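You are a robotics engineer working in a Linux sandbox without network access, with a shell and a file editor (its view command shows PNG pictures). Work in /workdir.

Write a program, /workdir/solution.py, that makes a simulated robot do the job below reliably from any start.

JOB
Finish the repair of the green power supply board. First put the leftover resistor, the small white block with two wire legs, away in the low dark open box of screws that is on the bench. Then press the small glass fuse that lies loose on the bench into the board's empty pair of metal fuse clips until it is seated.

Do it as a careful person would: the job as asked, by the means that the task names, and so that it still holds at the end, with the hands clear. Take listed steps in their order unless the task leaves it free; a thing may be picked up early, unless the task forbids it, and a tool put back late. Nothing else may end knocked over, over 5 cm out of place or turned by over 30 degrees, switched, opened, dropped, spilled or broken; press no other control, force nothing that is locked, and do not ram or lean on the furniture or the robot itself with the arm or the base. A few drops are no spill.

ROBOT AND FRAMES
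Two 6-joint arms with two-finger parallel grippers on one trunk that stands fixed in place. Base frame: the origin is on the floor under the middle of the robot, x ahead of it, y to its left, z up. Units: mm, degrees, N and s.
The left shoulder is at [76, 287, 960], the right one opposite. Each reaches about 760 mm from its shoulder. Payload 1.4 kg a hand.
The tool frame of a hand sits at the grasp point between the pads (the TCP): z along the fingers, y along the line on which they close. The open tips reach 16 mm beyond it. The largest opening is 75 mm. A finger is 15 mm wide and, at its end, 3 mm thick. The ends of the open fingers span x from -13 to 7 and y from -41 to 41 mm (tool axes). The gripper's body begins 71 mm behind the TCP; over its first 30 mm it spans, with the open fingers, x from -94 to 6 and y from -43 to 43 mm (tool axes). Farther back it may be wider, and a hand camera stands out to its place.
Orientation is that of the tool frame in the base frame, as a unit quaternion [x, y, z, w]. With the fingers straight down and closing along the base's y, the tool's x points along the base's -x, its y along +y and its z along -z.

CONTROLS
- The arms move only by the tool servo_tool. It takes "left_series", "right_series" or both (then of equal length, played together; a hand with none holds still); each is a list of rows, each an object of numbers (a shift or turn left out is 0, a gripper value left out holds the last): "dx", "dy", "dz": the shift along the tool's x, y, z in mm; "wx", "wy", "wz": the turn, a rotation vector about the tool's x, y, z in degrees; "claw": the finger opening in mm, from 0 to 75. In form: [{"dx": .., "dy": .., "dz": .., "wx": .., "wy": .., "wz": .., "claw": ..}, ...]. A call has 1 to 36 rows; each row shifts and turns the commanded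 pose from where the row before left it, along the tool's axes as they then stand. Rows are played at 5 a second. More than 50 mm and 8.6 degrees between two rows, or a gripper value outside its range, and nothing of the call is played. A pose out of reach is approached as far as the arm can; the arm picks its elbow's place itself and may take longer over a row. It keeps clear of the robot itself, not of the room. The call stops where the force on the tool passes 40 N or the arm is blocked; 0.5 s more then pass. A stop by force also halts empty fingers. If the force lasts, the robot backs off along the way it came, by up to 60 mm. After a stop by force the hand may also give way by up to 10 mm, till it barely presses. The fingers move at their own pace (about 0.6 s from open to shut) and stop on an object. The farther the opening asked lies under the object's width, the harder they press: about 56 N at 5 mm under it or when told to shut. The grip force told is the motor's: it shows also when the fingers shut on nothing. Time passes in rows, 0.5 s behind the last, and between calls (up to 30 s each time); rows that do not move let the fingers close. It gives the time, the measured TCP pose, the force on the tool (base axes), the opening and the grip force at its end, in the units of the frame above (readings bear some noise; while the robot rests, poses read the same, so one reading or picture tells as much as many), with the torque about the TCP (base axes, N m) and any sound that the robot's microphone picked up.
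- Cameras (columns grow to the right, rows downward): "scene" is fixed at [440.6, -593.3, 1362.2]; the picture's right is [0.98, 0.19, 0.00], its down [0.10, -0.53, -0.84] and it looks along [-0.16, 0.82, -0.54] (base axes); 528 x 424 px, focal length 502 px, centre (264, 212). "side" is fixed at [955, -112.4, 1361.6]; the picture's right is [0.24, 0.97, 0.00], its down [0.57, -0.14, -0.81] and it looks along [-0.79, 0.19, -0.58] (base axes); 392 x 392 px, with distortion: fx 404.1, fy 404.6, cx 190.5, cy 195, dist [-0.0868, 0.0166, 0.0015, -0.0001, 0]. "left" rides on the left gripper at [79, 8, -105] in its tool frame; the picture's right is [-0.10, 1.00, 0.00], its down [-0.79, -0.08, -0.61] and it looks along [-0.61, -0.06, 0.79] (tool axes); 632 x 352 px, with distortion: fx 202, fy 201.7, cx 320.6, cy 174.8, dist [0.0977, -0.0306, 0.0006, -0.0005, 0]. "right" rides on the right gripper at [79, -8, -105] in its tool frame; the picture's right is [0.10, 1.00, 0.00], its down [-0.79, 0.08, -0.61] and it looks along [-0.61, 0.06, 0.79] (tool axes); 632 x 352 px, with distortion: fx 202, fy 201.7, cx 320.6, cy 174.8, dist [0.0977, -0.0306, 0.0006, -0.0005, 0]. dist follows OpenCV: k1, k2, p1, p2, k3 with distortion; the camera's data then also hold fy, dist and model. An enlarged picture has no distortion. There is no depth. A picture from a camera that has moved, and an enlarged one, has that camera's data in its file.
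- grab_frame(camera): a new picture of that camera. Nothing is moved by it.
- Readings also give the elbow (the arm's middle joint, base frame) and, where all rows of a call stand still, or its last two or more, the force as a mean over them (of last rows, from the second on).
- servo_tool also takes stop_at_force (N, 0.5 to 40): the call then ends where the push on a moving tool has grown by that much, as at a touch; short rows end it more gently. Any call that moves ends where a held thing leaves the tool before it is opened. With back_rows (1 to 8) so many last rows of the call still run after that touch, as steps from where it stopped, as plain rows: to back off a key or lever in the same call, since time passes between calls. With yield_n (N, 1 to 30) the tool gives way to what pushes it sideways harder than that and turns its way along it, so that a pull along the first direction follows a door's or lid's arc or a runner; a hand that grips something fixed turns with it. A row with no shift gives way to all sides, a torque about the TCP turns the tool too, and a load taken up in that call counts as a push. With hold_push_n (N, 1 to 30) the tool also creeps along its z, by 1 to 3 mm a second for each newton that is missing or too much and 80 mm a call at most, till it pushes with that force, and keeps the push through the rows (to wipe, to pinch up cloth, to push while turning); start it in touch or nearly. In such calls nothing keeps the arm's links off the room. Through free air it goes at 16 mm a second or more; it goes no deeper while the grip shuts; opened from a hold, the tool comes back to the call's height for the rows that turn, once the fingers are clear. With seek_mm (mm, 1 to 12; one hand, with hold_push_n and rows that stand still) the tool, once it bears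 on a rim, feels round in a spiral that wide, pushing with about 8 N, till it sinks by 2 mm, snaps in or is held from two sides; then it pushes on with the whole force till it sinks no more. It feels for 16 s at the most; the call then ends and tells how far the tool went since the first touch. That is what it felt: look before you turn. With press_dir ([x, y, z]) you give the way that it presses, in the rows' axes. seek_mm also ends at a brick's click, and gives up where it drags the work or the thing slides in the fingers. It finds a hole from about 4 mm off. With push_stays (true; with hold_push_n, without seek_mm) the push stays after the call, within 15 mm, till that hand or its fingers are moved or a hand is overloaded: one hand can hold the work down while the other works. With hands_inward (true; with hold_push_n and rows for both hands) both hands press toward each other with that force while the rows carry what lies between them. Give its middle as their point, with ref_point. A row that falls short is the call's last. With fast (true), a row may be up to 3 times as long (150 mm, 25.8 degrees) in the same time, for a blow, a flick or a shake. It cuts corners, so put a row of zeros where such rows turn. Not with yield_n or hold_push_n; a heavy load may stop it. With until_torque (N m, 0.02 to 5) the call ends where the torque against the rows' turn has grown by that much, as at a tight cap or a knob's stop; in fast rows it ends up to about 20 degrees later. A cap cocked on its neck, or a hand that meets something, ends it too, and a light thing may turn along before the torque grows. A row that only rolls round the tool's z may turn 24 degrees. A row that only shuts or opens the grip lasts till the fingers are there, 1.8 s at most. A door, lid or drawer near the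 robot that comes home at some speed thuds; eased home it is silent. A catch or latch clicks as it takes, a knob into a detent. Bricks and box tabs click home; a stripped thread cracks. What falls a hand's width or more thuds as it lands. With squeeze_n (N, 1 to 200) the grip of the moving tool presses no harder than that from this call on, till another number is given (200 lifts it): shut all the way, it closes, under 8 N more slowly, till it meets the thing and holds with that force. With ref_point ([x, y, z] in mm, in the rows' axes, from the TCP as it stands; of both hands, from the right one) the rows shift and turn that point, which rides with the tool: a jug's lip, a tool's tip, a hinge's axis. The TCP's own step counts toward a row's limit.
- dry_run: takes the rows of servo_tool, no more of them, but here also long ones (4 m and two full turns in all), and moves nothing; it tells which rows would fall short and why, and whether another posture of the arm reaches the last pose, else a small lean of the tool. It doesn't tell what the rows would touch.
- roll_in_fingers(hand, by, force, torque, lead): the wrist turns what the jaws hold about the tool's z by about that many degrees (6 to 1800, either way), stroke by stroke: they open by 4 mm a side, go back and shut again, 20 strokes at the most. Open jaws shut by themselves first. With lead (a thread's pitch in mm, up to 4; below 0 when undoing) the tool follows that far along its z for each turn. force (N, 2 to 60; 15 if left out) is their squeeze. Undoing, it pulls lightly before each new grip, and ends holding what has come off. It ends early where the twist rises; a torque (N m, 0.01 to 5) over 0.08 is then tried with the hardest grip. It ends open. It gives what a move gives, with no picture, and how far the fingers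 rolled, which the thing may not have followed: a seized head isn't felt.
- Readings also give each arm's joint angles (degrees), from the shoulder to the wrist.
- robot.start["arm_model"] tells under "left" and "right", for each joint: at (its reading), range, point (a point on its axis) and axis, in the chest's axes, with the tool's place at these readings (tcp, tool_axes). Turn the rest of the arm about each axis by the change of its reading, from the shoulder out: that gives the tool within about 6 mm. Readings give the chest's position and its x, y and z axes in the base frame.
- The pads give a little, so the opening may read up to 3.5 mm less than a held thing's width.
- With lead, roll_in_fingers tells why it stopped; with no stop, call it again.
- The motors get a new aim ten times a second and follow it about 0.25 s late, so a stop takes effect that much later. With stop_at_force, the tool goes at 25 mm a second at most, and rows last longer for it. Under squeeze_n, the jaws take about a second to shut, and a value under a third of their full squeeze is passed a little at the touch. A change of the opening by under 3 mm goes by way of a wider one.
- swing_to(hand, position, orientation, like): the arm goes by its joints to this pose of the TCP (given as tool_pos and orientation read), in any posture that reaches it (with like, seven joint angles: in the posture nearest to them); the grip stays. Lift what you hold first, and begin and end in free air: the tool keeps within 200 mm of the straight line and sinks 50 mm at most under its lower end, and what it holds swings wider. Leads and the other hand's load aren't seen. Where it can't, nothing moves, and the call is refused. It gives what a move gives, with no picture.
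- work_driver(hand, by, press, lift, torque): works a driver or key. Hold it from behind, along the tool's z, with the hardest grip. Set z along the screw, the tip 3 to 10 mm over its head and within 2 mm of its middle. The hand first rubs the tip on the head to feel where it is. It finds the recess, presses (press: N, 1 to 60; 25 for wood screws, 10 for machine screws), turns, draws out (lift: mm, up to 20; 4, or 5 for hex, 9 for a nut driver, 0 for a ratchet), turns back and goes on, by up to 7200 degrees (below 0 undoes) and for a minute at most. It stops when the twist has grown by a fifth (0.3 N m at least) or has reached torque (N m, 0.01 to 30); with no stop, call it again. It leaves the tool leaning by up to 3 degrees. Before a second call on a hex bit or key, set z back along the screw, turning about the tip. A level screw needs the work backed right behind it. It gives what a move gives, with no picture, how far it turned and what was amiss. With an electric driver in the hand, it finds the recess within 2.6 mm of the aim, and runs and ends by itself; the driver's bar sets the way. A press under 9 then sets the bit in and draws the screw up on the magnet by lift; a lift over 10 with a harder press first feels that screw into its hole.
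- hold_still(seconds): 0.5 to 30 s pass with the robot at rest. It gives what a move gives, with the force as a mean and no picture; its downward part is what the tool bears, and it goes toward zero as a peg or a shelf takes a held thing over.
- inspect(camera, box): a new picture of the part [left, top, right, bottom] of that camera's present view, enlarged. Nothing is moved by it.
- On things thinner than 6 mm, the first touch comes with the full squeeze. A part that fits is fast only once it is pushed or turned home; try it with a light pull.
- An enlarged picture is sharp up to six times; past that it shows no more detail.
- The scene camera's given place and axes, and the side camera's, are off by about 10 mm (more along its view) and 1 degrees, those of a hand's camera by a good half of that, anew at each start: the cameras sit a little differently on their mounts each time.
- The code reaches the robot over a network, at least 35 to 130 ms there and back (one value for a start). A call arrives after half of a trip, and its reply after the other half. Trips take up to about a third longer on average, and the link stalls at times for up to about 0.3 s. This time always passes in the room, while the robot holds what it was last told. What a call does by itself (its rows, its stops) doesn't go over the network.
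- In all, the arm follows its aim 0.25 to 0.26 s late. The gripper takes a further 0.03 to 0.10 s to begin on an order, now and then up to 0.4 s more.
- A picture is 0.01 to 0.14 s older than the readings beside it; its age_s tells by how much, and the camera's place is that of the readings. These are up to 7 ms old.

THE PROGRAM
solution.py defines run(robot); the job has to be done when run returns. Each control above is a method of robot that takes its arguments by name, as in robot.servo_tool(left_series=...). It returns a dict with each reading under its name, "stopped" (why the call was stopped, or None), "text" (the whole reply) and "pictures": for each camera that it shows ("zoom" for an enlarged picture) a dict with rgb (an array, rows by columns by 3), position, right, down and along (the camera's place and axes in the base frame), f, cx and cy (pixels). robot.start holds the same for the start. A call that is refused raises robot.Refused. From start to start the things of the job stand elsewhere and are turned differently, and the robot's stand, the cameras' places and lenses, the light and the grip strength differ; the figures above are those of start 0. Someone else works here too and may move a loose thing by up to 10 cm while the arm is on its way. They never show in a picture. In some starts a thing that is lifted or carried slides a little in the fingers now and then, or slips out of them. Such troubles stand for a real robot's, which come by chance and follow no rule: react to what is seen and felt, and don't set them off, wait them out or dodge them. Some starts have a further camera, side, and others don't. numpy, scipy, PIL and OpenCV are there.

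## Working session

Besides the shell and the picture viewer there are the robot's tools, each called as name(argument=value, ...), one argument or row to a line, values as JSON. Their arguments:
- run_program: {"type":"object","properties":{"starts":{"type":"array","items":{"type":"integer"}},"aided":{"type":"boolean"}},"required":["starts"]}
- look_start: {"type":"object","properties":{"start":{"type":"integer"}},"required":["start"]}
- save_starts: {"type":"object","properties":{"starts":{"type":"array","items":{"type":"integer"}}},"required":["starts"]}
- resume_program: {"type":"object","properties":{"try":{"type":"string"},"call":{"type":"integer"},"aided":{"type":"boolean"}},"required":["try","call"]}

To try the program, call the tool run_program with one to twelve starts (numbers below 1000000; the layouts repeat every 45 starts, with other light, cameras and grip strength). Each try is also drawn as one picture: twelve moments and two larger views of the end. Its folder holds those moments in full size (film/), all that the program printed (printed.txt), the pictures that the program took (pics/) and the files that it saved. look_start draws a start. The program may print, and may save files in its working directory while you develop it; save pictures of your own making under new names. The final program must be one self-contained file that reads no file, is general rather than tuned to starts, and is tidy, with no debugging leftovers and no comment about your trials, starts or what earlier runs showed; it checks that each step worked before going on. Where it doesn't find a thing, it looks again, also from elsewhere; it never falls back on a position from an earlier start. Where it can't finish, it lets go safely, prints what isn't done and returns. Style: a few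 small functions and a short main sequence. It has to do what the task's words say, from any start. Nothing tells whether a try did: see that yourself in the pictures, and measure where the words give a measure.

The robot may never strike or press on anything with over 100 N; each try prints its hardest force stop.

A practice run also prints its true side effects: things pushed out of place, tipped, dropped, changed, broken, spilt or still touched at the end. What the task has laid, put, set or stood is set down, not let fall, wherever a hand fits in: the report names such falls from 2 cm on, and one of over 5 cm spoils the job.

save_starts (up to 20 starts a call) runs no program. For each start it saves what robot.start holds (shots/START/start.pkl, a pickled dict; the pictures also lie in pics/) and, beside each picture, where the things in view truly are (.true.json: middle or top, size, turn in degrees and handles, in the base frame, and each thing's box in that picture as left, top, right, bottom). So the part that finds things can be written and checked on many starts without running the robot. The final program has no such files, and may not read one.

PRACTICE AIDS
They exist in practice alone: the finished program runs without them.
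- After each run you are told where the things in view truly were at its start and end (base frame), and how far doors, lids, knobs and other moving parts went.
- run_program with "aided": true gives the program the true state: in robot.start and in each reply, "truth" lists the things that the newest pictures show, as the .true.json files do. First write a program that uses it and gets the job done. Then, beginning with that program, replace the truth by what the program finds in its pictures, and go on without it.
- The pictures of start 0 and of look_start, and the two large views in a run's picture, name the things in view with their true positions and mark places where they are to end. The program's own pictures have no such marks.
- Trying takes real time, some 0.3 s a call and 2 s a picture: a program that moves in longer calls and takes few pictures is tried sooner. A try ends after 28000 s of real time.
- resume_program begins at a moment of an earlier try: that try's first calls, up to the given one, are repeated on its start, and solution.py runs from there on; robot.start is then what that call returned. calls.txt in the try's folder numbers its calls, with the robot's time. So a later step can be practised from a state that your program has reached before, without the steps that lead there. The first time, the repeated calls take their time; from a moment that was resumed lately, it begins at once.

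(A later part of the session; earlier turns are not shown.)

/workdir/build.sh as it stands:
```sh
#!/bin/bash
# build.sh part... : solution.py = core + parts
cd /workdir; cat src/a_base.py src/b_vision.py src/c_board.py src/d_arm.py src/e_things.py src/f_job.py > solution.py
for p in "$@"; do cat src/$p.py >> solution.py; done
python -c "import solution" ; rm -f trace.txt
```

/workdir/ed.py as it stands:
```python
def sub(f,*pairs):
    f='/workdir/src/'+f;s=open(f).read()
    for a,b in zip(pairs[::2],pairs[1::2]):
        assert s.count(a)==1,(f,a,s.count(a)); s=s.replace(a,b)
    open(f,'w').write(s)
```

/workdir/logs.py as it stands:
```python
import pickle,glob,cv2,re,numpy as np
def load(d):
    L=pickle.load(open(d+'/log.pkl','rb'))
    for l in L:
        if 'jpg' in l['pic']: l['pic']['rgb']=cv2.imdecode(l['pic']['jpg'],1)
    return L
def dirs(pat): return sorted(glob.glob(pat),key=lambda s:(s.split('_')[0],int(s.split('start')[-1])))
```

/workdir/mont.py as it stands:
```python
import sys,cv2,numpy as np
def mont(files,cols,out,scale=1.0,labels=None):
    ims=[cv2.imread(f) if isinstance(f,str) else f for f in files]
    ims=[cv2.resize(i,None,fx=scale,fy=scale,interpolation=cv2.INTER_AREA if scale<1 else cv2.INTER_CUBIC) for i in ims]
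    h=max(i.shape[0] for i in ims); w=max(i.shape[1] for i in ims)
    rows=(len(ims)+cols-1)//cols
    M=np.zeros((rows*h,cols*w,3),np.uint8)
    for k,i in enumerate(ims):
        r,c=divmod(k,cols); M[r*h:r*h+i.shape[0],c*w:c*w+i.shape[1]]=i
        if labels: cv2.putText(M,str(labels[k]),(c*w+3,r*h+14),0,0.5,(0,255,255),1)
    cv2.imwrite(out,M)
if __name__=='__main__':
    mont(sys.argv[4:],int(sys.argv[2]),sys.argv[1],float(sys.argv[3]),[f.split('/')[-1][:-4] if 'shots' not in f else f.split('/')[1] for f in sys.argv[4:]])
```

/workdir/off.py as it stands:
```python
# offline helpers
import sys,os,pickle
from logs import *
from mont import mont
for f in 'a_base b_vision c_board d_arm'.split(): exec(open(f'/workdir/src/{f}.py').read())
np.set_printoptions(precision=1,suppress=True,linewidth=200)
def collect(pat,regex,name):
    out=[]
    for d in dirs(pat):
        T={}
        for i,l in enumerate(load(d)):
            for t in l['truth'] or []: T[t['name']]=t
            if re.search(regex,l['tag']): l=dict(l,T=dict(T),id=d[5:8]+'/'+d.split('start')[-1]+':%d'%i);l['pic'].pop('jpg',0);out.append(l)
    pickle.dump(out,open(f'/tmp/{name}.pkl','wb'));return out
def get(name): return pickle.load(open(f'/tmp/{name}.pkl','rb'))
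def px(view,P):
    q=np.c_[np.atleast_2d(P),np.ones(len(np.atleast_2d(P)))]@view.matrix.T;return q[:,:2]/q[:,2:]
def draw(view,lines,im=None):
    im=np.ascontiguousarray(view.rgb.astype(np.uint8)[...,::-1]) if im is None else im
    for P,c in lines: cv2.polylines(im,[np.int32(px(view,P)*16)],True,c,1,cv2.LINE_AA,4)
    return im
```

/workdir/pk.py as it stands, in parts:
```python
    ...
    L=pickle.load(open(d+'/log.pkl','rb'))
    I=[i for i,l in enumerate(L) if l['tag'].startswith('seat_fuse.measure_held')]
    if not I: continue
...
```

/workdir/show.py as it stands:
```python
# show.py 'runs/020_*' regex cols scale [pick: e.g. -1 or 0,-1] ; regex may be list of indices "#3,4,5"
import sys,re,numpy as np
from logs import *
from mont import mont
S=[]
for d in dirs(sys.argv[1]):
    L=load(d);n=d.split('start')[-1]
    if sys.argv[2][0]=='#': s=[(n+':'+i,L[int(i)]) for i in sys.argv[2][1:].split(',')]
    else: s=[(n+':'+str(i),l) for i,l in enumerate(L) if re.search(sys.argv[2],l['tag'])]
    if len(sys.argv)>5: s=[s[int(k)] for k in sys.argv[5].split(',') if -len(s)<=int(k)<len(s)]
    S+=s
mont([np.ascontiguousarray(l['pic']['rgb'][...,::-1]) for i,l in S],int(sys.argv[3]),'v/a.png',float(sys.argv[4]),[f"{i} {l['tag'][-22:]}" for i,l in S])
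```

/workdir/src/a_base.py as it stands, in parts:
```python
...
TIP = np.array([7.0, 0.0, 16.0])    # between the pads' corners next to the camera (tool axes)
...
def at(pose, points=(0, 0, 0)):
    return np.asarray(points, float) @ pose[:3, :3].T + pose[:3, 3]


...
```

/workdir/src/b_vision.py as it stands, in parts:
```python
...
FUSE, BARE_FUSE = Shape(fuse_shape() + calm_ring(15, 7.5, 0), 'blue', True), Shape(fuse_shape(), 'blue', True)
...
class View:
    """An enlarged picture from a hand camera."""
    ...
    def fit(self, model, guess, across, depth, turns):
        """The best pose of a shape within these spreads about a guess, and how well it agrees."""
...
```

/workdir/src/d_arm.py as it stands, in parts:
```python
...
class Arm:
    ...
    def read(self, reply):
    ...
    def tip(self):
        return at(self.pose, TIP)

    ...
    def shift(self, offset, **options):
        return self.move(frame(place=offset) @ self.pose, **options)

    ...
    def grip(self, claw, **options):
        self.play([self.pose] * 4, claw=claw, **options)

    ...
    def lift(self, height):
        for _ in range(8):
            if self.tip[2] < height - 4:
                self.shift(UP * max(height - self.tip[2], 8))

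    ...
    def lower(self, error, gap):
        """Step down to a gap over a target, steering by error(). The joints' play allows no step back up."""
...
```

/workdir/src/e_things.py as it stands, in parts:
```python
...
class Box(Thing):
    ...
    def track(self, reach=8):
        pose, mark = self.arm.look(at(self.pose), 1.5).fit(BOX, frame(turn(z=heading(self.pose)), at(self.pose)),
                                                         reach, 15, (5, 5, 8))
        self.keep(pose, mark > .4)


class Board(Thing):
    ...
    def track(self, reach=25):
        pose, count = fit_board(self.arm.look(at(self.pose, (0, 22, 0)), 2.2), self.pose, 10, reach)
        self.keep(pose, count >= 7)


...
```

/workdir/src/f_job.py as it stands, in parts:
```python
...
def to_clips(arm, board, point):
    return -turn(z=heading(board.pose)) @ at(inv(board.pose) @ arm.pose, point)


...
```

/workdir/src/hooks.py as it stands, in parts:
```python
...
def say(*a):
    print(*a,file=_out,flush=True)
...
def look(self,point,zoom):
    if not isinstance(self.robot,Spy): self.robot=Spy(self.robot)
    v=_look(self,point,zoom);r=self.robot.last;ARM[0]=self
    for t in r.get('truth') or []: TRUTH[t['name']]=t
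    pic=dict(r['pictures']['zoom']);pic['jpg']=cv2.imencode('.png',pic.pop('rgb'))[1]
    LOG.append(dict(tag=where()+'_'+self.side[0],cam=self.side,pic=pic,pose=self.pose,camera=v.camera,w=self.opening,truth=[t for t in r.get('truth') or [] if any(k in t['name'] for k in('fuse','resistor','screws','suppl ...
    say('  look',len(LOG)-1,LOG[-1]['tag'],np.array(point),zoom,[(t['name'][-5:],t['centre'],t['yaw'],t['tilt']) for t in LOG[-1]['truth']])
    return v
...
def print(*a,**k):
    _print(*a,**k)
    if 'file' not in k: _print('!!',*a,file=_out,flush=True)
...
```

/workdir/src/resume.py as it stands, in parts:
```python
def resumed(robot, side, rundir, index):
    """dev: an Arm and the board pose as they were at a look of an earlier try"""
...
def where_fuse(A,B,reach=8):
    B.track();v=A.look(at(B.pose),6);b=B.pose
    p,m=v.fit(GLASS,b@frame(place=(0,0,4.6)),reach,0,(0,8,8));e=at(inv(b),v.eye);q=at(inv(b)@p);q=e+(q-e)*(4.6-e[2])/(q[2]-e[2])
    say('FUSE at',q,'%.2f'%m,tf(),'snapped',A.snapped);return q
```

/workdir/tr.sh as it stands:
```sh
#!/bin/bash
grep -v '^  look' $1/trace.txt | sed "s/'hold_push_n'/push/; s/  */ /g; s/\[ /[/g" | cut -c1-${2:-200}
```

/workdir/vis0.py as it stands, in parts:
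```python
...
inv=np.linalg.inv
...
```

View /workdir/v/a.png

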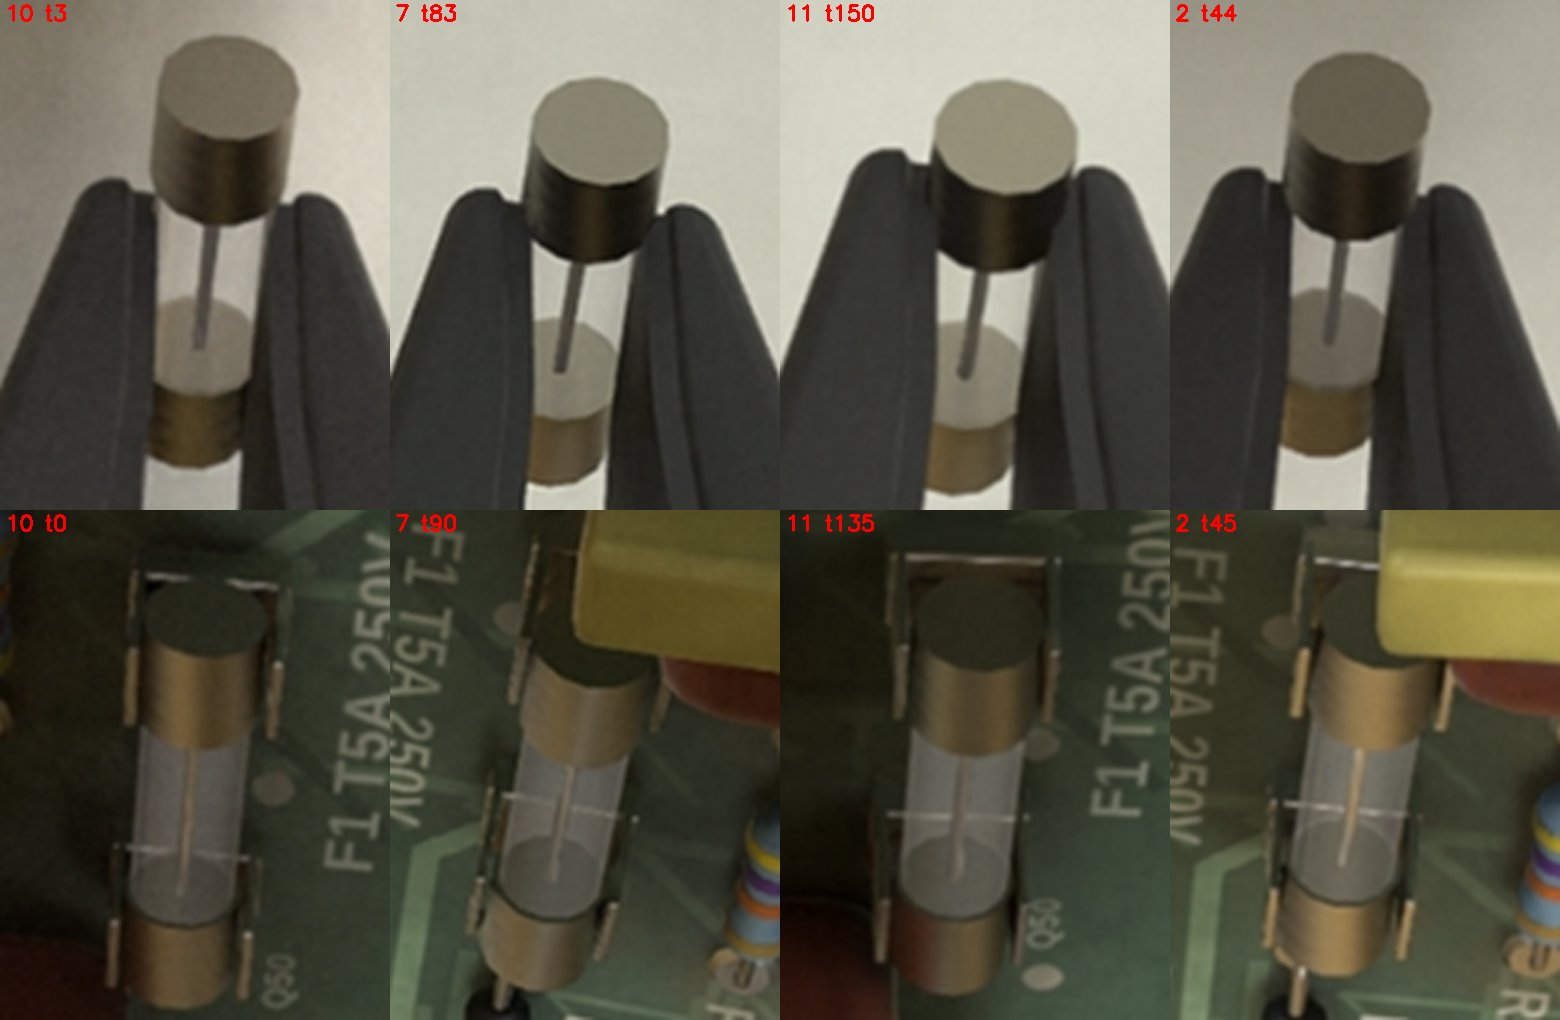

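```bash
cd /workdir; for s in 10 11; do echo == $s; ./tr.sh runs/027_start$s 170 | grep -B12 "in the way" | cut -c1-150; done;  echo == 6; ./tr.sh runs/027_start6 150 | grep -B7 -m2 "not where" ; echo == 12;  ./tr.sh runs/027_start12 150 | tail -10; echo == 25;  ./tr.sh runs/027_start25 150 | grep -B4 -m3 "resistor is not where"
```

```text
== 10
 #93 BOARD 21 [415.8 32.5 822. ] yaw -128.9 tip [-0.6 0.8 14.6] tilts [-1.7 -16.2 -0.2]
t133.2 r press_home.lower.shift d [-0.6 0. -3. ] got [-0.9 -1.5 -4. ] tip [415.5 29.9 832.6] F [0.4 0.1 1.1] w 0.0 
 #94 BOARD 21 [415.3 32.2 822.3] yaw -128.8 tip [0.2 0.5 10.4] tilts [-1.8 -16.2 -0.3]
t134.1 r press_home.lower.shift d [-0.2 0.3 -3. ] got [0.1 -0.6 -1.1] tip [415.5 30.3 831.6] F [0.8 0.8 2.4] w 0.0 
 #95 BOARD 19 [415.2 32.3 822.1] yaw -128.8 tip [-0.1 0.6 9.7] tilts [-1.8 -16.2 -0.3]
t135.1 r press_home.lower.shift d [-0.3 0.2 -3. ] got [-0. -0.8 -0.4] tip [415.5 30.4 831.4] F [2.6 1.5 5.6] w 0.0 
 #96 BOARD 21 [415.4 32.4 821.9] yaw -128.8 tip [-0. 0.5 9.8] tilts [-1.8 -16.2 -0.3]
t136.0 r press_home.lower.shift d [-0.3 0.2 -3. ] got [-0.1 -0.8 -0.5] tip [415.5 30.6 831.2] F [3.4 2.9 6.1] w 0.0 
 #97 BOARD 20 [415.4 32.5 821.7] yaw -128.8 tip [-0.1 0.5 9.8] tilts [-1.8 -16.2 -0.3]
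t136.9 r press_home.lower.shift d [-0.3 0.2 -3. ] got [-0.2 -0.5 -0.4] tip [415.4 31. 831.1] F [3.2 3.3 8.2] w 0.0 
 #98 BOARD 21 [415.4 32.6 821.5] yaw -128.8 tip [-0.1 0.6 9.6] tilts [-1.9 -16.3 -0.3]
t137.8 r press_home.lower.shift d [-0.3 0.2 -3. ] got [-0.3 -0.9 -0.4] tip [415.4 30.8 830.7] F [3. 1.4 9.7] w 0.0 
!! seat_fuse: something is in the way of the hand
== 11
 #71 BOARD 18 [341.2 -20.9 817.1] yaw -50.8 tip [-5.4 -0.2 7.4] tilts [-0.7 -20.1 -0.3] fuse [-0.3 -0.2 10.2] [-0.3 2.2]
t113.0 r lay_in_clips.lower.shift d [0.2 -0.1 -3. ] got [-0.1 0.1 -0.1] tip [337.4 -16.9 824.5] F [0.7 1.7 8.5] w 4.4 
 #72 BOARD 18 [341.3 -21. 817.1] yaw -50.9 tip [-5.4 -0.2 7.3] tilts [-0.6 -20.2 -0.1] fuse [-0.3 -0.2 10.1] [-0.1 2.2]
t113.9 r lay_in_clips.lower.shift d [0.2 -0.1 -3. ] got [-0.2 0.2 -0.2] tip [337.5 -17. 824.3] F [-0.1 1. 9.3] w 4.4 
 #73 BOARD 18 [341.3 -21. 817. ] yaw -50.9 tip [-5.4 -0.2 7.3] tilts [-0.6 -20.1 -0.1] fuse [-0.3 -0.1 10. ] [-0.1 2.2]
t114.9 r lay_in_clips.lower.shift d [0.2 -0.1 -3. ] got [-0.1 0.1 -0.1] tip [337.6 -17. 824.2] F [0.6 1.3 11.3] w 4.4 
 #74 BOARD 18 [341.4 -21. 816.8] yaw -50.9 tip [-5.4 -0.2 7.3] tilts [-0.6 -20.2 -0. ] fuse [-0.3 -0.1 10.1] [0. 2.2]
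t115.9 r lay_in_clips.lower.shift d [0.2 -0.1 -3. ] got [-0.1 0.1 -0. ] tip [337.7 -17. 824.1] F [0.2 1.7 13. ] w 4.4 
 #75 BOARD 18 [341.7 -21.2 816.6] yaw -50.9 tip [-5.4 -0.2 7.4] tilts [-0.5 -20.2 0.2] fuse [-0.3 -0.1 10.1] [0.2 2.2]
t116.8 r lay_in_clips.lower.shift d [0.2 -0.1 -3. ] got [-0.3 0. 0.1] tip [337.7 -17.1 824.1] F [1.1 3.5 13.6] w 4.4 
 #76 BOARD 19 [341.6 -21.3 816.6] yaw -51.0 tip [-5.4 -0.2 7.3] tilts [-0.2 -20.1 0.2] fuse [-0.2 -0.1 10. ] [0.2 2.2]
t117.8 r lay_in_clips.lower.shift d [0.2 -0.1 -3. ] got [-0.4 0.4 -0.1] tip [337.6 -17. 823.8] F [-1. -1.1 14.7] w 4.4 
!! seat_fuse: something is in the way of the hand
== 6
 #9 RESISTOR 0.32 [325.9 203.5 776.5] yaw -23.0 moved [6.1 -4.9 -8. ] tool [14. -4.2 72.2]
t15.1 l pick_up.lower.shift d [-1.9 -1.2 -10.9] got [-1. -0.5 -11. ] tip [318.6 210. 821.5] F [-0.7 0.9 2. ] w 21.1 
 #10 RESISTOR 0.28 [322. 204.4 780.7] yaw -22.9 moved [1.5 -2.3 -3.8] tool [13.2 -3.8 56.7]
t16.0 l pick_up.lower.shift d [-2.3 -1.1 -8.2] got [-2.5 0.2 -8.2] tip [316.3 209.8 813.4] F [1.6 0.7 1.2] w 21.1 
 #11 RESISTOR 0.31 [318.9 205.3 782. ] yaw -21.4 moved [-0.3 -0.8 -2.5] tool [11.7 -3.3 47.2]
t16.8 l pick_up.lower.shift d [-2.3 -0.9 -6.1] got [-1.6 -1.2 -5.4] tip [315.2 208.4 807.9] F [1.8 1.1 2.2] w 21.1 
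 #12 RESISTOR 0.27 [319. 205.3 782.6] yaw -21.4 moved [1.9 -1.1 -1.9] tool [9.7 -1.7 41.2]
!! put_away_resistor: the resistor is not where it was
--
t25.5 l pick_up.go.travel d [-78. 0.2 -75. ] got [-75.7 1. -70.6] tip [330.9 213.2 895.8] F [4.2 -0.8 1.9] w 21.1 
 #18 RESISTOR 0.43 [326.8 206.4 780.2] yaw -23.4 moved [-1.7 -6. -1.2] tool [39.2 -8.9 126.7]
t26.6 l pick_up.go.travel d [-6.3 -5.6 -56.1] got [-4.6 -6.3 -52.1] tip [326.8 206.8 843.4] F [0.5 -0.1 1.5] w 21.1 
 #19 RESISTOR 0.44 [314.9 209.1 791.4] yaw -23.9 moved [-10. 1.6 6.9] tool [32.8 -2.7 62.5]
 #20 RESISTOR 0.42 [315.3 208.7 790.4] yaw -24.0 moved [-3.6 2. 5.9] tool [32.5 -2.8 63.4]
t27.5 l pick_up.lower.shift d [-7.5 1.1 -12. ] got [-10.2 1.7 -13.4] tip [316.6 208.4 829.6] F [-1. 0.5 1.2] w 21.1 
 #21 RESISTOR 0.27 [326.3 202.2 776.6] yaw -23.4 moved [7.7 -4.5 -7.9] tool [10.5 -2. 69.8]
!! put_away_resistor: the resistor is not where it was
== 12
t67.2 r calibrate.go.travel d [160.1 -29.8 -114.1] got [158. -30.1 -109.4] tip [408.1 -430.3 889.6] F [-9.5 2.4 -1.5] w 55.0 
 #33 FINGER 0.77 [413.3 -437.7 897.5] yaw 179.5 moved [4.7 -7.5 7.7] tool [2.2 -7.5 8.4]
 #33 FINGER 0.77 [413.3 -437.8 897.6] yaw 179.6 moved [-0. -0.1 0.1] tool [2.2 -7.6 8.3]
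t68.6 r calibrate.go.travel d [1.6 100.2 -4.9] got [5.5 100.5 -10.3] tip [413.7 -329.6 879.7] F [3.5 -0.8 0.4] w 55.0 
 #34 FINGER 0.76 [418.8 -336.7 887.6] yaw 180.0 moved [4.8 -7.6 7.7] tool [2.3 -7.6 8.2]
 #34 FINGER 0.77 [418.9 -336.6 887.5] yaw 179.8 moved [0.1 0. -0.1] tool [2.3 -7.6 8.3]
t70.7 r calibrate.go.travel d [-4.2 -170.9 5.2] got [-7.7 -171.1 11. ] tip [406.8 -500.3 890.7] F [-1. 1. -0.3] w 55.0 
 #35 FINGER 0.77 [411.5 -507.7 898.5] yaw 178.7 moved [4.6 -7.5 7.8] tool [2.1 -7.6 8.4]
 #35 FINGER 0.78 [411.4 -507.7 898.6] yaw 178.8 moved [-0.1 -0. 0.1] tool [2.2 -7.6 8.3]
!! Not done: the fingertips are not to be seen
== 25
 #7 RESISTOR 0.30 [393.1 -25.7 783.1] yaw -56.8 moved [-2.3 -1.5 -1.4] tool [26.2 -3.1 73.2]
 #8 RESISTOR 0.32 [393.8 -26.8 781.2] yaw -55.8 moved [1.1 -1.8 -3.3] tool [25.5 -3.1 75.5]
t15.0 l pick_up.lower.shift d [-4. 3.4 -12. ] got [-4.3 3.9 -15.4] tip [392.9 -22.9 828.1] F [0.5 -1.2 1. ] w 20.9 
 #9 RESISTOR 0.22 [393.1 -27. 782.8] yaw -55.7 moved [0.1 -2. -1.7] tool [15.7 -2.4 60.5]
!! put_away_resistor: the resistor is not where it was
--
 #23 RESISTOR 0.30 [393.2 -27.7 781. ] yaw -55.7 moved [-0.6 -5. -3.5] tool [17. -3.4 72.9]
 #24 RESISTOR 0.30 [393.6 -28.4 780. ] yaw -55.7 moved [1.3 -2.7 -4.5] tool [16.5 -3.6 74.1]
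t30.6 l pick_up.lower.shift d [-2. -0.1 -12. ] got [-1.9 -0.7 -12.3] tip [391.3 -22.7 826.3] F [-0.5 0.2 1.9] w 20.9 
 #25 RESISTOR 0.23 [391.6 -25.5 786.1] yaw -55.8 moved [-0.8 0.4 1.6] tool [15.1 -2.2 55.8]
!! put_away_resistor: the resistor is not where it was
--
 #39 RESISTOR 0.31 [394.2 -28. 779.9] yaw -55.4 moved [-0.9 -5.9 -4.6] tool [20.5 -3.8 74.6]
 #40 RESISTOR 0.34 [393.8 -27.2 780.9] yaw -55.8 moved [0.9 -1.8 -3.6] tool [21. -3.7 73.4]
t46.6 l pick_up.lower.shift d [-3.4 1.3 -12. ] got [-4.3 2.6 -14. ] tip [391.6 -21. 826. ] F [-0.7 1.6 0.2] w 20.9 
 #41 RESISTOR 0.22 [391.9 -26.2 784.7] yaw -55.9 moved [-1. -0.9 0.2] tool [13.8 -3. 57. ]
!! put_away_resistor: the resistor is not where it was
```

```bash
cd /workdir; grep -n -i "snap\|pop\|click\|thud" runs/027_start*/trace.txt | grep -v '!!' | sed 's/  */ /g' | cut -c1-220;  ./tr.sh runs/027_start10 170 | grep -A1 "calibrate" | tail -3;  ./tr.sh runs/027_start10 170 | grep -B6 -A1 "lay_in_clips.grip"; python show.py 'runs/027_start10' '#84,95,35' 3 .6
```

```text
--
t62.2 r calibrate.go.travel d [159.8 -29.7 -115.1] got [155.7 -29.9 -113.1] tip [405.9 -430.2 887. ] F [-7.7 1. -2.3] w 54.9 
 #35 FINGER 0.87 [407.1 -433.2 884. ] yaw -179.2 moved [1.1 -3. -2.8] tool [5.9 -3. 18.8]
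t118.4 r lay_in_clips.lower.shift d [-0.1 -0.7 -3. ] got [-0.5 -1.7 -3.1] tip [414.8 28.4 830.7] F [-0.4 2. 2.8] w 4.2 
 #82 BOARD 18 [416.5 30.4 822.2] yaw -128.9 tip [1.2 -0.8 8.6] tilts [-1.8 -16.4 -0.3] fuse [-0.3 -0.8 11.1] [0.4 -3.5]
t119.3 r lay_in_clips.lower.shift d [0.3 -0.4 -3. ] got [0.3 -1.1 -3.1] tip [415.2 28.3 827.7] F [0.4 -0.1 2.3] w 4.2 
 #83 BOARD 18 [416.4 30.7 822.1] yaw -129.0 tip [1.7 -0.3 6.1] tilts [-1.6 -16.4 -0.2] fuse [0.2 -0.4 8.6] [0.2 -3.4]
t120.2 r lay_in_clips.lower.shift d [0.3 -0. -3. ] got [0.4 -0.8 -0.8] tip [415.3 28.3 827.3] F [1.3 1.6 2.7] w 4.2 
 #84 BOARD 20 [416.6 30.6 822.2] yaw -129.0 tip [1.4 -0.1 5.3] tilts [-1.7 -16.5 -0.2] fuse [-0. -0.2 7.8] [0.3 -3.3]
t121.9 r seat_fuse.lay_in_clips.grip d [0. 0. 0.] got [-0.2 -1.3 -0.5] tip [415.4 27.9 827. ] F [-1. -0.5 1.8] w 13.3 
t122.9 r lay_in_clips.lift.shift d [0. 0. 25.] got [-2. -2. 11.4] tip [413.1 25.6 838.4] F [0.5 1.4 -0.8] w 13.3 
```

View /workdir/v/a.png

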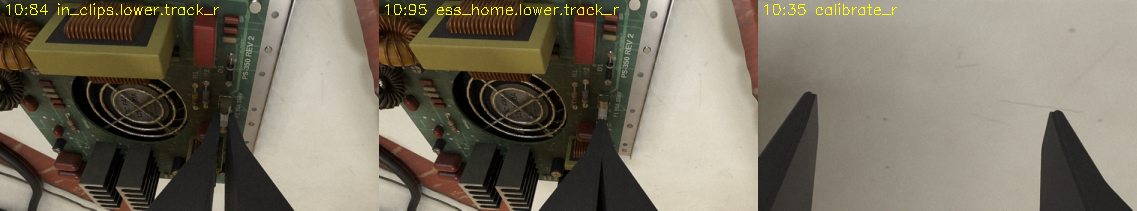

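```bash
cd /workdir; grep -h "heard" runs/026_start2/trace.txt runs/021_start*/trace.txt | sed 's/  */ /g' | cut -c1-200; for d in 026_start2 021_start4 021_start5 021_start8 021_start9 020_start0; do ./tr.sh runs/$d 150 | grep -B1 "press_home.press" | head -1; done; cat > crop.py <<'E'
exec(open('off.py').read())
L=load(sys.argv[1]);ims=[]
for i in map(int,sys.argv[2].split(',')):
    l=L[i];v=View(l['pic'],l['camera']);c=px(v,at(l['pose'],TIP))[0];k=l['pic']['f']/1400
    im=cv2.getRectSubPix(l['pic']['rgb'],(int(260*k),int(300*k)),(float(c[0]),float(c[1]-40*k)))
    im=cv2.resize(im,(520,600),interpolation=cv2.INTER_CUBIC)[...,::-1].copy();im=np.uint8(255*(im/255.)**.6)
    cv2.putText(im,str(i),(5,20),0,.7,(0,0,255),2);ims.append(im)
cv2.imwrite('v/a.png',np.hstack(ims))
E
python crop.py runs/027_start10 84,93,96; grep "look 9[0-9]" runs/027_start10/trace.txt | grep -o "(' fuse.*"
```

```text
t176.2 r press_home.lower.shift d [-0.3 -0.5 -3. ] got [-0.6 0.1 -2.1] tip [521.2 -6.5 821. ] F [4. 2.9 4.8] w 0.0 heard: snap
t174.8 r seat_fuse.press_home.press d [0. 0. 0.] got [-1.2 0.3 -0.6] tip [ 465.6 -113.9 824.1] F [1. 1.6 6.5] w 0.0 {'hold_push_n': 3} heard: snap
t207.8 r press_home.lower.shift d [-1.1 0. -3. ] got [-2.1 -0.9 -4.2] tip [453.5 -35.2 824. ] F [2.1 2.2 3.3] w 0.0 heard: snap
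t132.8 r press_home.lower.shift d [ 0.4 0.6 -3. ] got [-0.4 -0.4 -2.9] tip [507.5 -18.5 826.9] F [3.3 1. 2. ] w 0.0 heard: snap
t190.3 r seat_fuse.press_home.press d [0. 0. 0.] got [ 0.2 0.4 -0.3] tip [414.6 -11.5 821.1] F [2.1 1.1 5.4] w 0.0 {'hold_push_n': 3} heard: snap
 #32 BOARD 21 [520.8 -7.3 813.7] yaw 30.0 tip [0.9 0.4 7.6] tilts [-0.1 -23.2 -0.2]
 #120 BOARD 20 [467.8 -113.6 817.2] yaw -25.7 tip [-0.2 -0.8 7.6] tilts [-1.8 -16.9 0.2]
 #131 BOARD 21 [454.3 -33.5 816.4] yaw -23.3 tip [0.8 -1. 7.6] tilts [-4.1 -20.5 0.5]
 #91 BOARD 17 [508.4 -15.8 819.9] yaw -86.5 tip [1.6 -0.1 7.7] tilts [4. -22.9 0.4]
 #134 BOARD 18 [414.6 -12.2 813.6] yaw -92.2 tip [-0.1 -0.3 7.7] tilts [-2.2 -20.8 -0.3]
 #99 BOARD 22 [496.8 -44.3 818.9] yaw 37.4 tip [-0.2 -0.3 7.2] tilts [0.3 -16.9 -0.3]
(' fuse', [421.0, 18.0, 819.0], -127.0, 0)]
(' fuse', [421.0, 18.0, 819.0], -127.0, 0)]
(' fuse', [421.0, 18.0, 819.0], -127.0, 0)]
(' fuse', [421.0, 18.0, 819.0], -127.0, 0)]
(' fuse', [421.0, 18.0, 819.0], -127.0, 0)]
(' fuse', [421.0, 18.0, 819.0], -127.0, 0)]
(' fuse', [421.0, 18.0, 819.0], -127.0, 0)]
(' fuse', [421.0, 18.0, 819.0], -127.0, 0)]
(' fuse', [421.0, 18.0, 819.0], -127.0, 0)]
(' fuse', [421.0, 18.0, 819.0], -127.0, 0)]
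```

View /workdir/v/a.png

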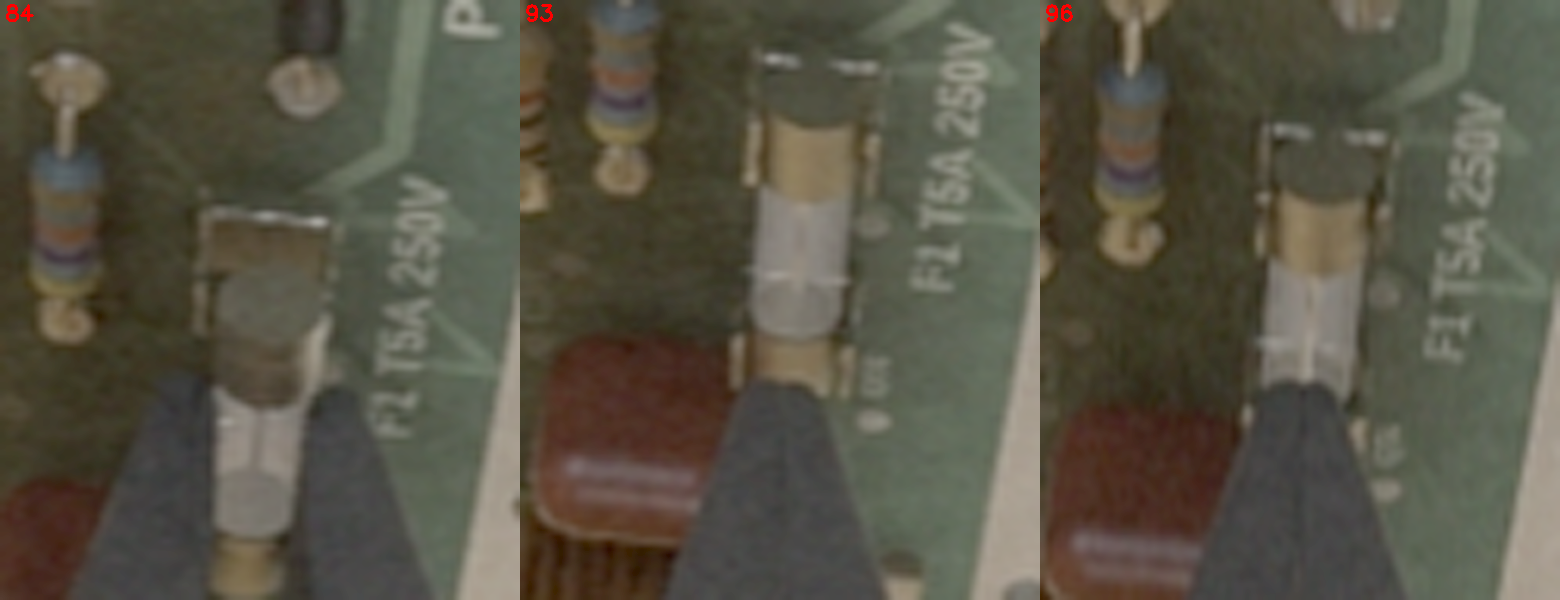

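```bash
cd /workdir; cat > cal.py <<'E'
exec(open('off.py').read())
for d in dirs(sys.argv[1]):
    L=load(d)
    C=[l for l in L if l['tag']=='calibrate_r'];I=[l for l in L if l['tag'].startswith('seat_fuse.measure_held')]
    if not I: continue
    l=I[0];v=View(l['pic'],l['camera']);g=l['fits'][0][3];o=[]
    for k in range(3):
        p,m=v.fit(FUSE,g,2,12,(0,4,2));o.append((at(inv(l['pose'])@p),round(m,2)))
    c=C[-1]
    print(d[5:],'w',c['w'],'cal %.2f'%c['fits'][-1][4],at(inv(c['pose'])@c['fits'][-1][3]),'held',at(L[L.index(l)+1]['held']) if 0 else at(inv(l['pose'])@g),*o)
E
python cal.py 'runs/02[017]_*' 2>&1 | sed 's/array//g; s/np.float[0-9]*//g; s/  */ /g'; grep -c . runs/027_start10/calls.txt; grep -E " 13[5-9]\.[0-9] s" runs/027_start10/calls.txt; ls runs/027_start10
```

```text
020_start0 w 55.1 cal 0.88 [-2.3 2.8 23.6] held [ 5.4 1.4 14.8] (([ 7.4, 1.1, 12. ]), (0.23)) (([ 7.2, 1.1, 12.3]), (0.23)) (([ 8.7, 0.9, 10.4]), (0.23))
020_start3 w 55.0 cal 0.88 [ 4.7 2.4 19. ] held [ 3. -0.5 13.4] (([-0.1, 0.4, 18.3]), (0.21)) (([-0.2, 0.4, 18.5]), (0.21)) (([-0.4, 0.4, 18.8]), (0.21))
021_start1 w 55.0 cal 0.88 [ 6.9 -3.2 28.3] held [ 0.1 3.4 15.2] (([-4.7, 5. , 24.8]), (0.17)) (([-5. , 5.1, 25.2]), (0.17)) (([-5. , 5.1, 25.3]), (0.17))
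021_start2 w 55.0 cal 0.87 [ 4.4 0.5 17.7] held [ 3.8 -0. 14.7] (([ 8.1, -0.4, 8. ]), (0.3)) (([ 3.9, 0.2, 14.8]), (0.29)) (([ 5.5, -0.1, 12. ]), (0.29))
021_start4 w 55.0 cal 0.87 [ 6.8 -1.3 12.3] held [ 2.8 -0.5 13.6] (([-1.1, 0.1, 19.7]), (0.19)) (([-1.3, 0.1, 20. ]), (0.19)) (([-1.2, 0.1, 19.9]), (0.19))
021_start5 w 55.0 cal 0.87 [ 6.7 -3.9 11.7] held [ 4.1 0.5 13.9] (([ 3.1, 0.6, 15.4]), (0.28)) (([ 3.9, 0.5, 14.3]), (0.29)) (([ 3.3, 0.5, 15.2]), (0.29))
021_start8 w 55.0 cal 0.88 [ 4. 2.5 27. ] held [ 4. 0.4 16. ] (([ 4.1, 0.3, 16.1]), (0.21)) (([ 4. , 0.3, 16.2]), (0.21)) (([ 4.2, 0.3, 15.8]), (0.21))
021_start9 w 55.0 cal 0.89 [ 4.8 3. 16.1] held [ 4. 0.4 14. ] (([ 5.9, 0.2, 10.7]), (0.29)) (([ 5.9, 0.2, 10.7]), (0.29)) (([ 5.7, 0.2, 11. ]), (0.29))
027_start1 w 55.0 cal 0.88 [ 6.9 -3.2 28.3] held [ 0.2 0.1 14.2] (([-1.2, 2.1, 15.3]), (0.18)) (([-1.4, 2.1, 15.6]), (0.18)) (([-1.2, 2.1, 15.2]), (0.18))
027_start7 w 55.0 cal 0.87 [ 3.5 2.1 18.2] held [ 4.5 -0. 13.2] (([ 2.3, 0.5, 16.5]), (0.23)) (([ 1.9, 0.5, 17.1]), (0.23)) (([ 2.1, 0.5, 16.8]), (0.23))
027_start10 w 54.9 cal 0.88 [ 6. -2.9 18.7] held [ 4.5 0. 14.4] (([ 4.8, 0.5, 13.7]), (0.27)) (([ 5. , 0.5, 13.3]), (0.28)) (([ 4.9, 0.5, 13.4]), (0.28))
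027_start11 w 55.0 cal 0.87 [ 4.9 1. 11.4] held [ 2.4 -0.1 13.1] (([ 3.7, 0.4, 10.9]), (0.21)) (([ 3.7, 0.4, 10.8]), (0.21)) (([ 3.5, 0.4, 11.2]), (0.21))
027_start25 w 55.1 cal 0.82 [ 9.2 7.4 14.9] held [ 4.3 0. 14.7] (([ 5.1, 0.4, 13.7]), (0.21)) (([ 4.7, 0.6, 14.6]), (0.21)) (([ 1.8, 0.7, 18.5]), (0.21))
027_start34 w 54.9 cal 0.89 [ 0.1 4.3 15. ] held [ 3.5 0.1 15. ] (([-0.7, 1.2, 21.3]), (0.19)) (([-0.4, 1.1, 20.8]), (0.19)) (([-1.3, 1.3, 22.3]), (0.19))
355
201 135.1 s servo_tool
202 135.1 s inspect
203 136.0 s servo_tool
204 136.1 s inspect
205 136.9 s servo_tool
206 137.0 s inspect
207 137.8 s servo_tool
208 138.6 s servo_tool
209 139.4 s servo_tool
calls.txt
film
film.png
log.pkl
pics
printed.txt
solution.py
trace.txt
```

```bash
cd /workdir; grep -E " 13[1-3]\.[0-9] s" runs/027_start10/calls.txt; python - <<'E'
from ed import sub
sub('hooks.py',"    pic=dict(r['pictures']['zoom'])","    if 'heard' in r['text']: say('INSPECT HEARD',r['text'][-200:])\n    pic=dict(r['pictures']['zoom'])")
E
cat > src/x6.py <<'E'

def _run(robot):
    A,B=resumed(robot,'right','027_start10',93)
    def error():
        B.track();return to_clips(A,B,TIP)
    for k in range(6):
        e=error();A.shift(np.r_[.6*e[:2],-3]);say(A.reply['text'][-150:] if k==3 else '')
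    say(A.robot.last['text'])
    A.look(at(B.pose),6)
    A.lift(A.tip[2]+30);where_fuse(A,B)
    A.grip(9)
    def error():
        B.track();return to_clips(A,B,TIP-(3.5,0,0))
    A.lower(error,6.5);A.look(at(B.pose),6);A.grip(0,squeeze_n=20);A.look(at(B.pose),6);A.lift(A.tip[2]+20);B.track();say(tf())
E
./build.sh hooks resume x6
```

```text
193 131.4 s servo_tool
194 131.4 s inspect
195 132.3 s servo_tool
196 132.3 s inspect
197 133.2 s servo_tool
198 133.3 s inspect
```

resume_program(
  try="027_start10",
  call=196,
  aided=true,
)

```text
start 10: the program ran to its end; ended at 157 s after 48 calls; force stops 0; side effects: fuse is still touched; picture: runs/028_start10/film.png
truly, at the start (base frame, mm): power resistor middle [462.0, 145.0, 784.0], turned 10.0 degrees; box of wood screws middle [573.0, 282.0, 806.0], turned 155.0 degrees; power supply board middle [464.0, 2.0, 813.0], turned -128.0 degrees; glass fuse middle [440.0, -130.0, 783.0], turned -90.0 degrees; right bench drawer middle [531.0, -325.0, 666.0], slid to 0.0 (shut 0.0, open 300.0); board wire middle [367.0, -43.0, 792.0]; board wire middle [363.0, -35.0, 792.0]; fan rotor middle [468.0, -2.0, 797.0], turned to 0.0 degrees (shut 0.0, open 360.0); charging plug middle [719.0, -348.0, 784.0], turned -165.0 degrees; mobile phone middle [740.0, -425.0, 784.0], turned -165.0 degrees; iron cord middle [752.0, -161.0, 788.0]; air gun hose middle [727.0, -56.0, 811.0]
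truly, at the end (base frame, mm): power resistor middle [579.0, 280.0, 787.0], turned -23.0 degrees; box of wood screws middle [573.0, 282.0, 806.0], turned 155.0 degrees; power supply board middle [464.0, 2.0, 813.0], turned -127.0 degrees; glass fuse middle [417.0, 15.0, 843.0], turned -128.0 degrees; fan rotor middle [468.0, -2.0, 797.0], turned to -0.0 degrees (shut 0.0, open 360.0); board wire middle [363.0, -35.0, 792.0]; board wire middle [367.0, -43.0, 792.0]; air gun hose middle [727.0, -56.0, 811.0]; iron cord middle [752.0, -161.0, 788.0]; right bench drawer middle [531.0, -325.0, 666.0], slid to 0.0 (shut 0.0, open 300.0); air heat knob middle [816.0, 86.0, 848.0], turned to 0.0 degrees (shut 0.0, open 270.0); air flow knob middle [834.0, 39.0, 848.0], turned to 135.0 degrees (shut 0.0, open 270.0); air switch middle [836.0, 61.0, 809.0], turned to -12.0 degrees (shut -12.0, open 12.0); left bench drawer middle [531.0, 385.0, 666.0], slid to 0.0 (shut 0.0, open 300.0); iron heat knob middle [851.0, -7.0, 848.0], turned to 0.0 degrees (shut 0.0, open 270.0); iron switch middle [850.0, 24.0, 809.0], turned to -12.0 degrees (shut -12.0, open 12.0)
truly, parts that move: right bench drawer slides from 0 (shut) to 300 (open) mm: 0 at the start, 0 to 0 on the way, 0 at the end; fan rotor turns from 0 (shut) to 360 (open) degrees: 0 at the start, 0 to 0 on the way, -0 at the end; left bench drawer slides from 0 (shut) to 300 (open) mm: 0 at the start, 0 to 0 on the way, 0 at the end; air heat knob turns from 0 (shut) to 270 (open) degrees: 0 at the start, 0 to 0 on the way, 0 at the end; air flow knob turns from 0 (shut) to 270 (open) degrees: 135 at the start, 135 to 135 on the way, 135 at the end; air switch turns from -12 (shut) to 12 (open) degrees: -12 at the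 start, -12 to -12 on the way, -12 at the end; iron switch turns from -12 (shut) to 12 (open) degrees: -12 at the start, -12 to -12 on the way, -12 at the end; iron heat knob turns from 0 (shut) to 270 (open) degrees: 0 at the start, 0 to 0 on the way, 0 at the end
```

```bash
cd /workdir; ./tr.sh runs/028_start10 220 | cut -c1-200
```

```text
 #0 BOARD 22 [415.9 32.2 821.9] yaw -128.9 tip [-0.7 0.8 14.4] tilts [-1.7 -16.3 -0.2]
t134.1 r shift d [-0.6 -0. -3. ] got [-1.1 -1.2 -3.9] tip [415.4 29.9 832.5] F [-0.3 0.8 1.6] w 0.0 

 #1 BOARD 20 [415.6 31.9 822.2] yaw -128.8 tip [0.1 0.6 10.7] tilts [-1.8 -16.1 -0.3]
t135.0 r shift d [-0.2 0.2 -3. ] got [0.1 -0.5 -1.2] tip [415.8 30.2 831.6] F [-0.6 -1.1 2.7] w 0.0 

 #2 BOARD 18 [415.4 31.9 822. ] yaw -128.8 tip [-0.3 0.5 9.8] tilts [-1.9 -16.2 -0.3]
t135.9 r shift d [-0.3 0.1 -3. ] got [0. -0.5 -0.2] tip [415.7 30.5 831.6] F [2.7 1.4 5. ] w 0.0 

 #3 BOARD 19 [415.2 32.2 821.9] yaw -128.8 tip [-0.3 0.6 9.8] tilts [-1.8 -16.2 -0.3]
t136.9 r shift d [-0.4 0.1 -3. ] got [-0. -0.6 -0.4] tip [415.6 30.7 831.3] F [4.4 4.1 6.4] w 0.0 
 turn about the tool's z of: [130.0, -110.0]
chest position: [-0.1, 0.0, 960.1]
chest axes: [[1.0, 0.0, 0.0001], [0.0, 1.0, 0.0], [-0.0001, 0.0, 1.0]]
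 #4 BOARD 19 [415.1 32.3 821.7] yaw -128.7 tip [-0.4 0.6 9.7] tilts [-1.9 -16.3 -0.3]
t137.8 r shift d [-0.4 0.1 -3. ] got [-0. -0.8 -0.3] tip [415.6 30.8 831.1] F [3.8 2.9 8.2] w 0.0 

 #5 BOARD 20 [415.1 32.6 821.5] yaw -128.7 tip [-0.4 0.6 9.6] tilts [-1.9 -16.6 -0.3]
t138.7 r shift d [-0.4 0. -3. ] got [0. -1. -0.3] tip [415.7 30.9 830.8] F [3.9 3. 8.1] w 0.0 

2.24 times; it has an f, cx and cy of its own
t139.8 r lift.shift d [0. 0. 30.] got [-4.7 -5.8 5.2] tip [410.5 25.7 836.2] F [-3.2 -3.3 -2.2] w 0.0 
t140.5 r lift.shift d [0. 0. 24.7] got [-1. -0.4 18.5] tip [409.3 25.2 854.7] F [0.2 -1.1 -3.1] w 0.0 
t141.3 r lift.shift d [0. 0. 8.] got [-0.1 0.4 8.8] tip [409.3 25.6 863.5] F [-0.3 0. -2.7] w 0.0 
 #7 BOARD 26 [416.6 34. 823.3] yaw -128.9 tip [7.4 -1.7 40.7] tilts [-1.4 -14.2 -0.2]
 #8 GLASS 0.82 [416.9 33.5 828.1] yaw -130.5 moved [0.5 -0.2 0.1] tool [8.5 -1.3 52.7]
FUSE at [-0.3 0.5 4.6] 0.82 ([421.0, 18.0, 819.0], -127.0, 0) snapped False
t143.2 r grip d [0. 0. 0.] got [0.5 -0.4 2. ] tip [409.9 26. 865.3] F [0.1 -1. -1.8] w 10.1 
 #9 BOARD 23 [416.7 34.2 823.3] yaw -128.8 tip [6.7 -1.6 42.9] tilts [-1.4 -14.3 -0.2]
t144.1 r lower.shift d [2. 0.9 -9.3] got [2.3 1.5 -0.3] tip [412.5 28.6 865.3] F [-1.3 -2.6 0. ] w 10.1 
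 #10 BOARD 27 [416.4 34.5 822.4] yaw -128.8 tip [2.9 -1. 43.3] tilts [-1.6 -15.2 -0.2]
t145.0 r lower.shift d [0.3 -0.6 -9.4] got [1.8 0.1 -4.4] tip [414.5 30.1 860.9] F [3.7 3. 2.6] w 10.1 
 #11 BOARD 23 [416.2 33.6 822.3] yaw -128.8 tip [0.6 -0.6 38.5] tilts [-1.7 -15.8 -0.3]
t145.9 r lower.shift d [-0.7 -1.5 -8.2] got [-1.2 -2.4 -10.1] tip [413.1 28.2 850.7] F [4.3 3.5 2.4] w 10.1 
 #12 BOARD 25 [416.6 33. 822.6] yaw -128.9 tip [2.6 -0.9 28.5] tilts [-1.6 -15.7 -0.3]
t146.8 r lower.shift d [0.1 -0.7 -5.7] got [-0.4 -2. -6.4] tip [413. 27.5 844.5] F [0.8 0.7 1.2] w 10.1 
 #13 BOARD 25 [416.6 32. 822.6] yaw -128.9 tip [3.3 -1. 22.5] tilts [-1.7 -15.8 -0.3]
t147.7 r lower.shift d [0.5 -0.4 -4.2] got [0.8 -0.8 -2.4] tip [413.9 27.7 842.5] F [0.6 0.5 1.1] w 10.1 
 #14 BOARD 23 [416.8 31.3 822.3] yaw -129.0 tip [2.6 -0.8 20.4] tilts [-1.7 -16.1 -0.3]
t148.7 r lower.shift d [0.1 -0.7 -3.7] got [-0. -1. -2.4] tip [414. 27.4 840. ] F [0.6 1.4 1.7] w 10.1 
 #15 BOARD 22 [416.9 31.2 822.2] yaw -129.0 tip [2.7 -0.8 18.1] tilts [-1.8 -16.1 -0.3]
t149.6 r lower.shift d [0.1 -0.6 -3.1] got [-0.5 -0.9 -3.4] tip [413.7 27.4 836.6] F [0.3 -0.2 1.4] w 10.1 
 #16 BOARD 21 [416.6 30.9 822.6] yaw -129.0 tip [2.7 -0.8 14.9] tilts [-1.8 -16.2 -0.3]
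t150.5 r lower.shift d [0.1 -0.6 -3. ] got [-0.1 -2.2 -4.4] tip [413.8 26. 832.9] F [0. -0.1 2. ] w 10.1 
 #17 BOARD 21 [416.6 30.4 822.3] yaw -129.0 tip [3.7 -0.2 11.1] tilts [-1.8 -16.2 -0.2]
t151.4 r lower.shift d [0.2 0.1 -3. ] got [0.4 -0.4 -2. ] tip [414.3 26.4 831.1] F [3.9 2.5 2. ] w 10.1 
 #18 BOARD 20 [416.4 30.8 821.8] yaw -129.0 tip [3.9 0.2 8.9] tilts [-1.8 -16.1 -0.2]
t152.3 r lower.shift d [0.1 0.4 -3. ] got [0.3 -0.5 -3.5] tip [414.2 26.4 826.9] F [1.4 1.7 1.8] w 10.1 
 #19 BOARD 18 [416.4 30.6 822.3] yaw -129.0 tip [3.7 0.3 4.9] tilts [-1.8 -16.1 -0.3]
t154.3 r grip d [0. 0. 0.] got [-0.2 -0.7 -0.2] tip [414. 26.6 826.7] F [2.5 0.7 2.4] w 4.2 {'squeeze_n': 20} 
t155.2 r lift.shift d [0. 0. 20.] got [-2.7 -3.5 7. ] tip [411.1 23.6 833.8] F [-2.5 -2.9 -1.9] w 4.2 
t156.0 r lift.shift d [0. 0. 13.] got [-0.6 -0.3 8.1] tip [410.4 23.2 841.9] F [0.5 0.6 -2.5] w 4.2 
t156.8 r lift.shift d [0. 0. 8.] got [0.7 0.4 9. ] tip [411.1 23.6 850.9] F [-2.1 -2.3 -1.8] w 4.2 
 #22 BOARD 23 [417.1 32. 823.3] yaw -128.9 tip [7.6 -0.7 28.6] tilts [-1.5 -14.5 -0.3]
([417.0, 15.0, 843.0], -128.0, 3)
```

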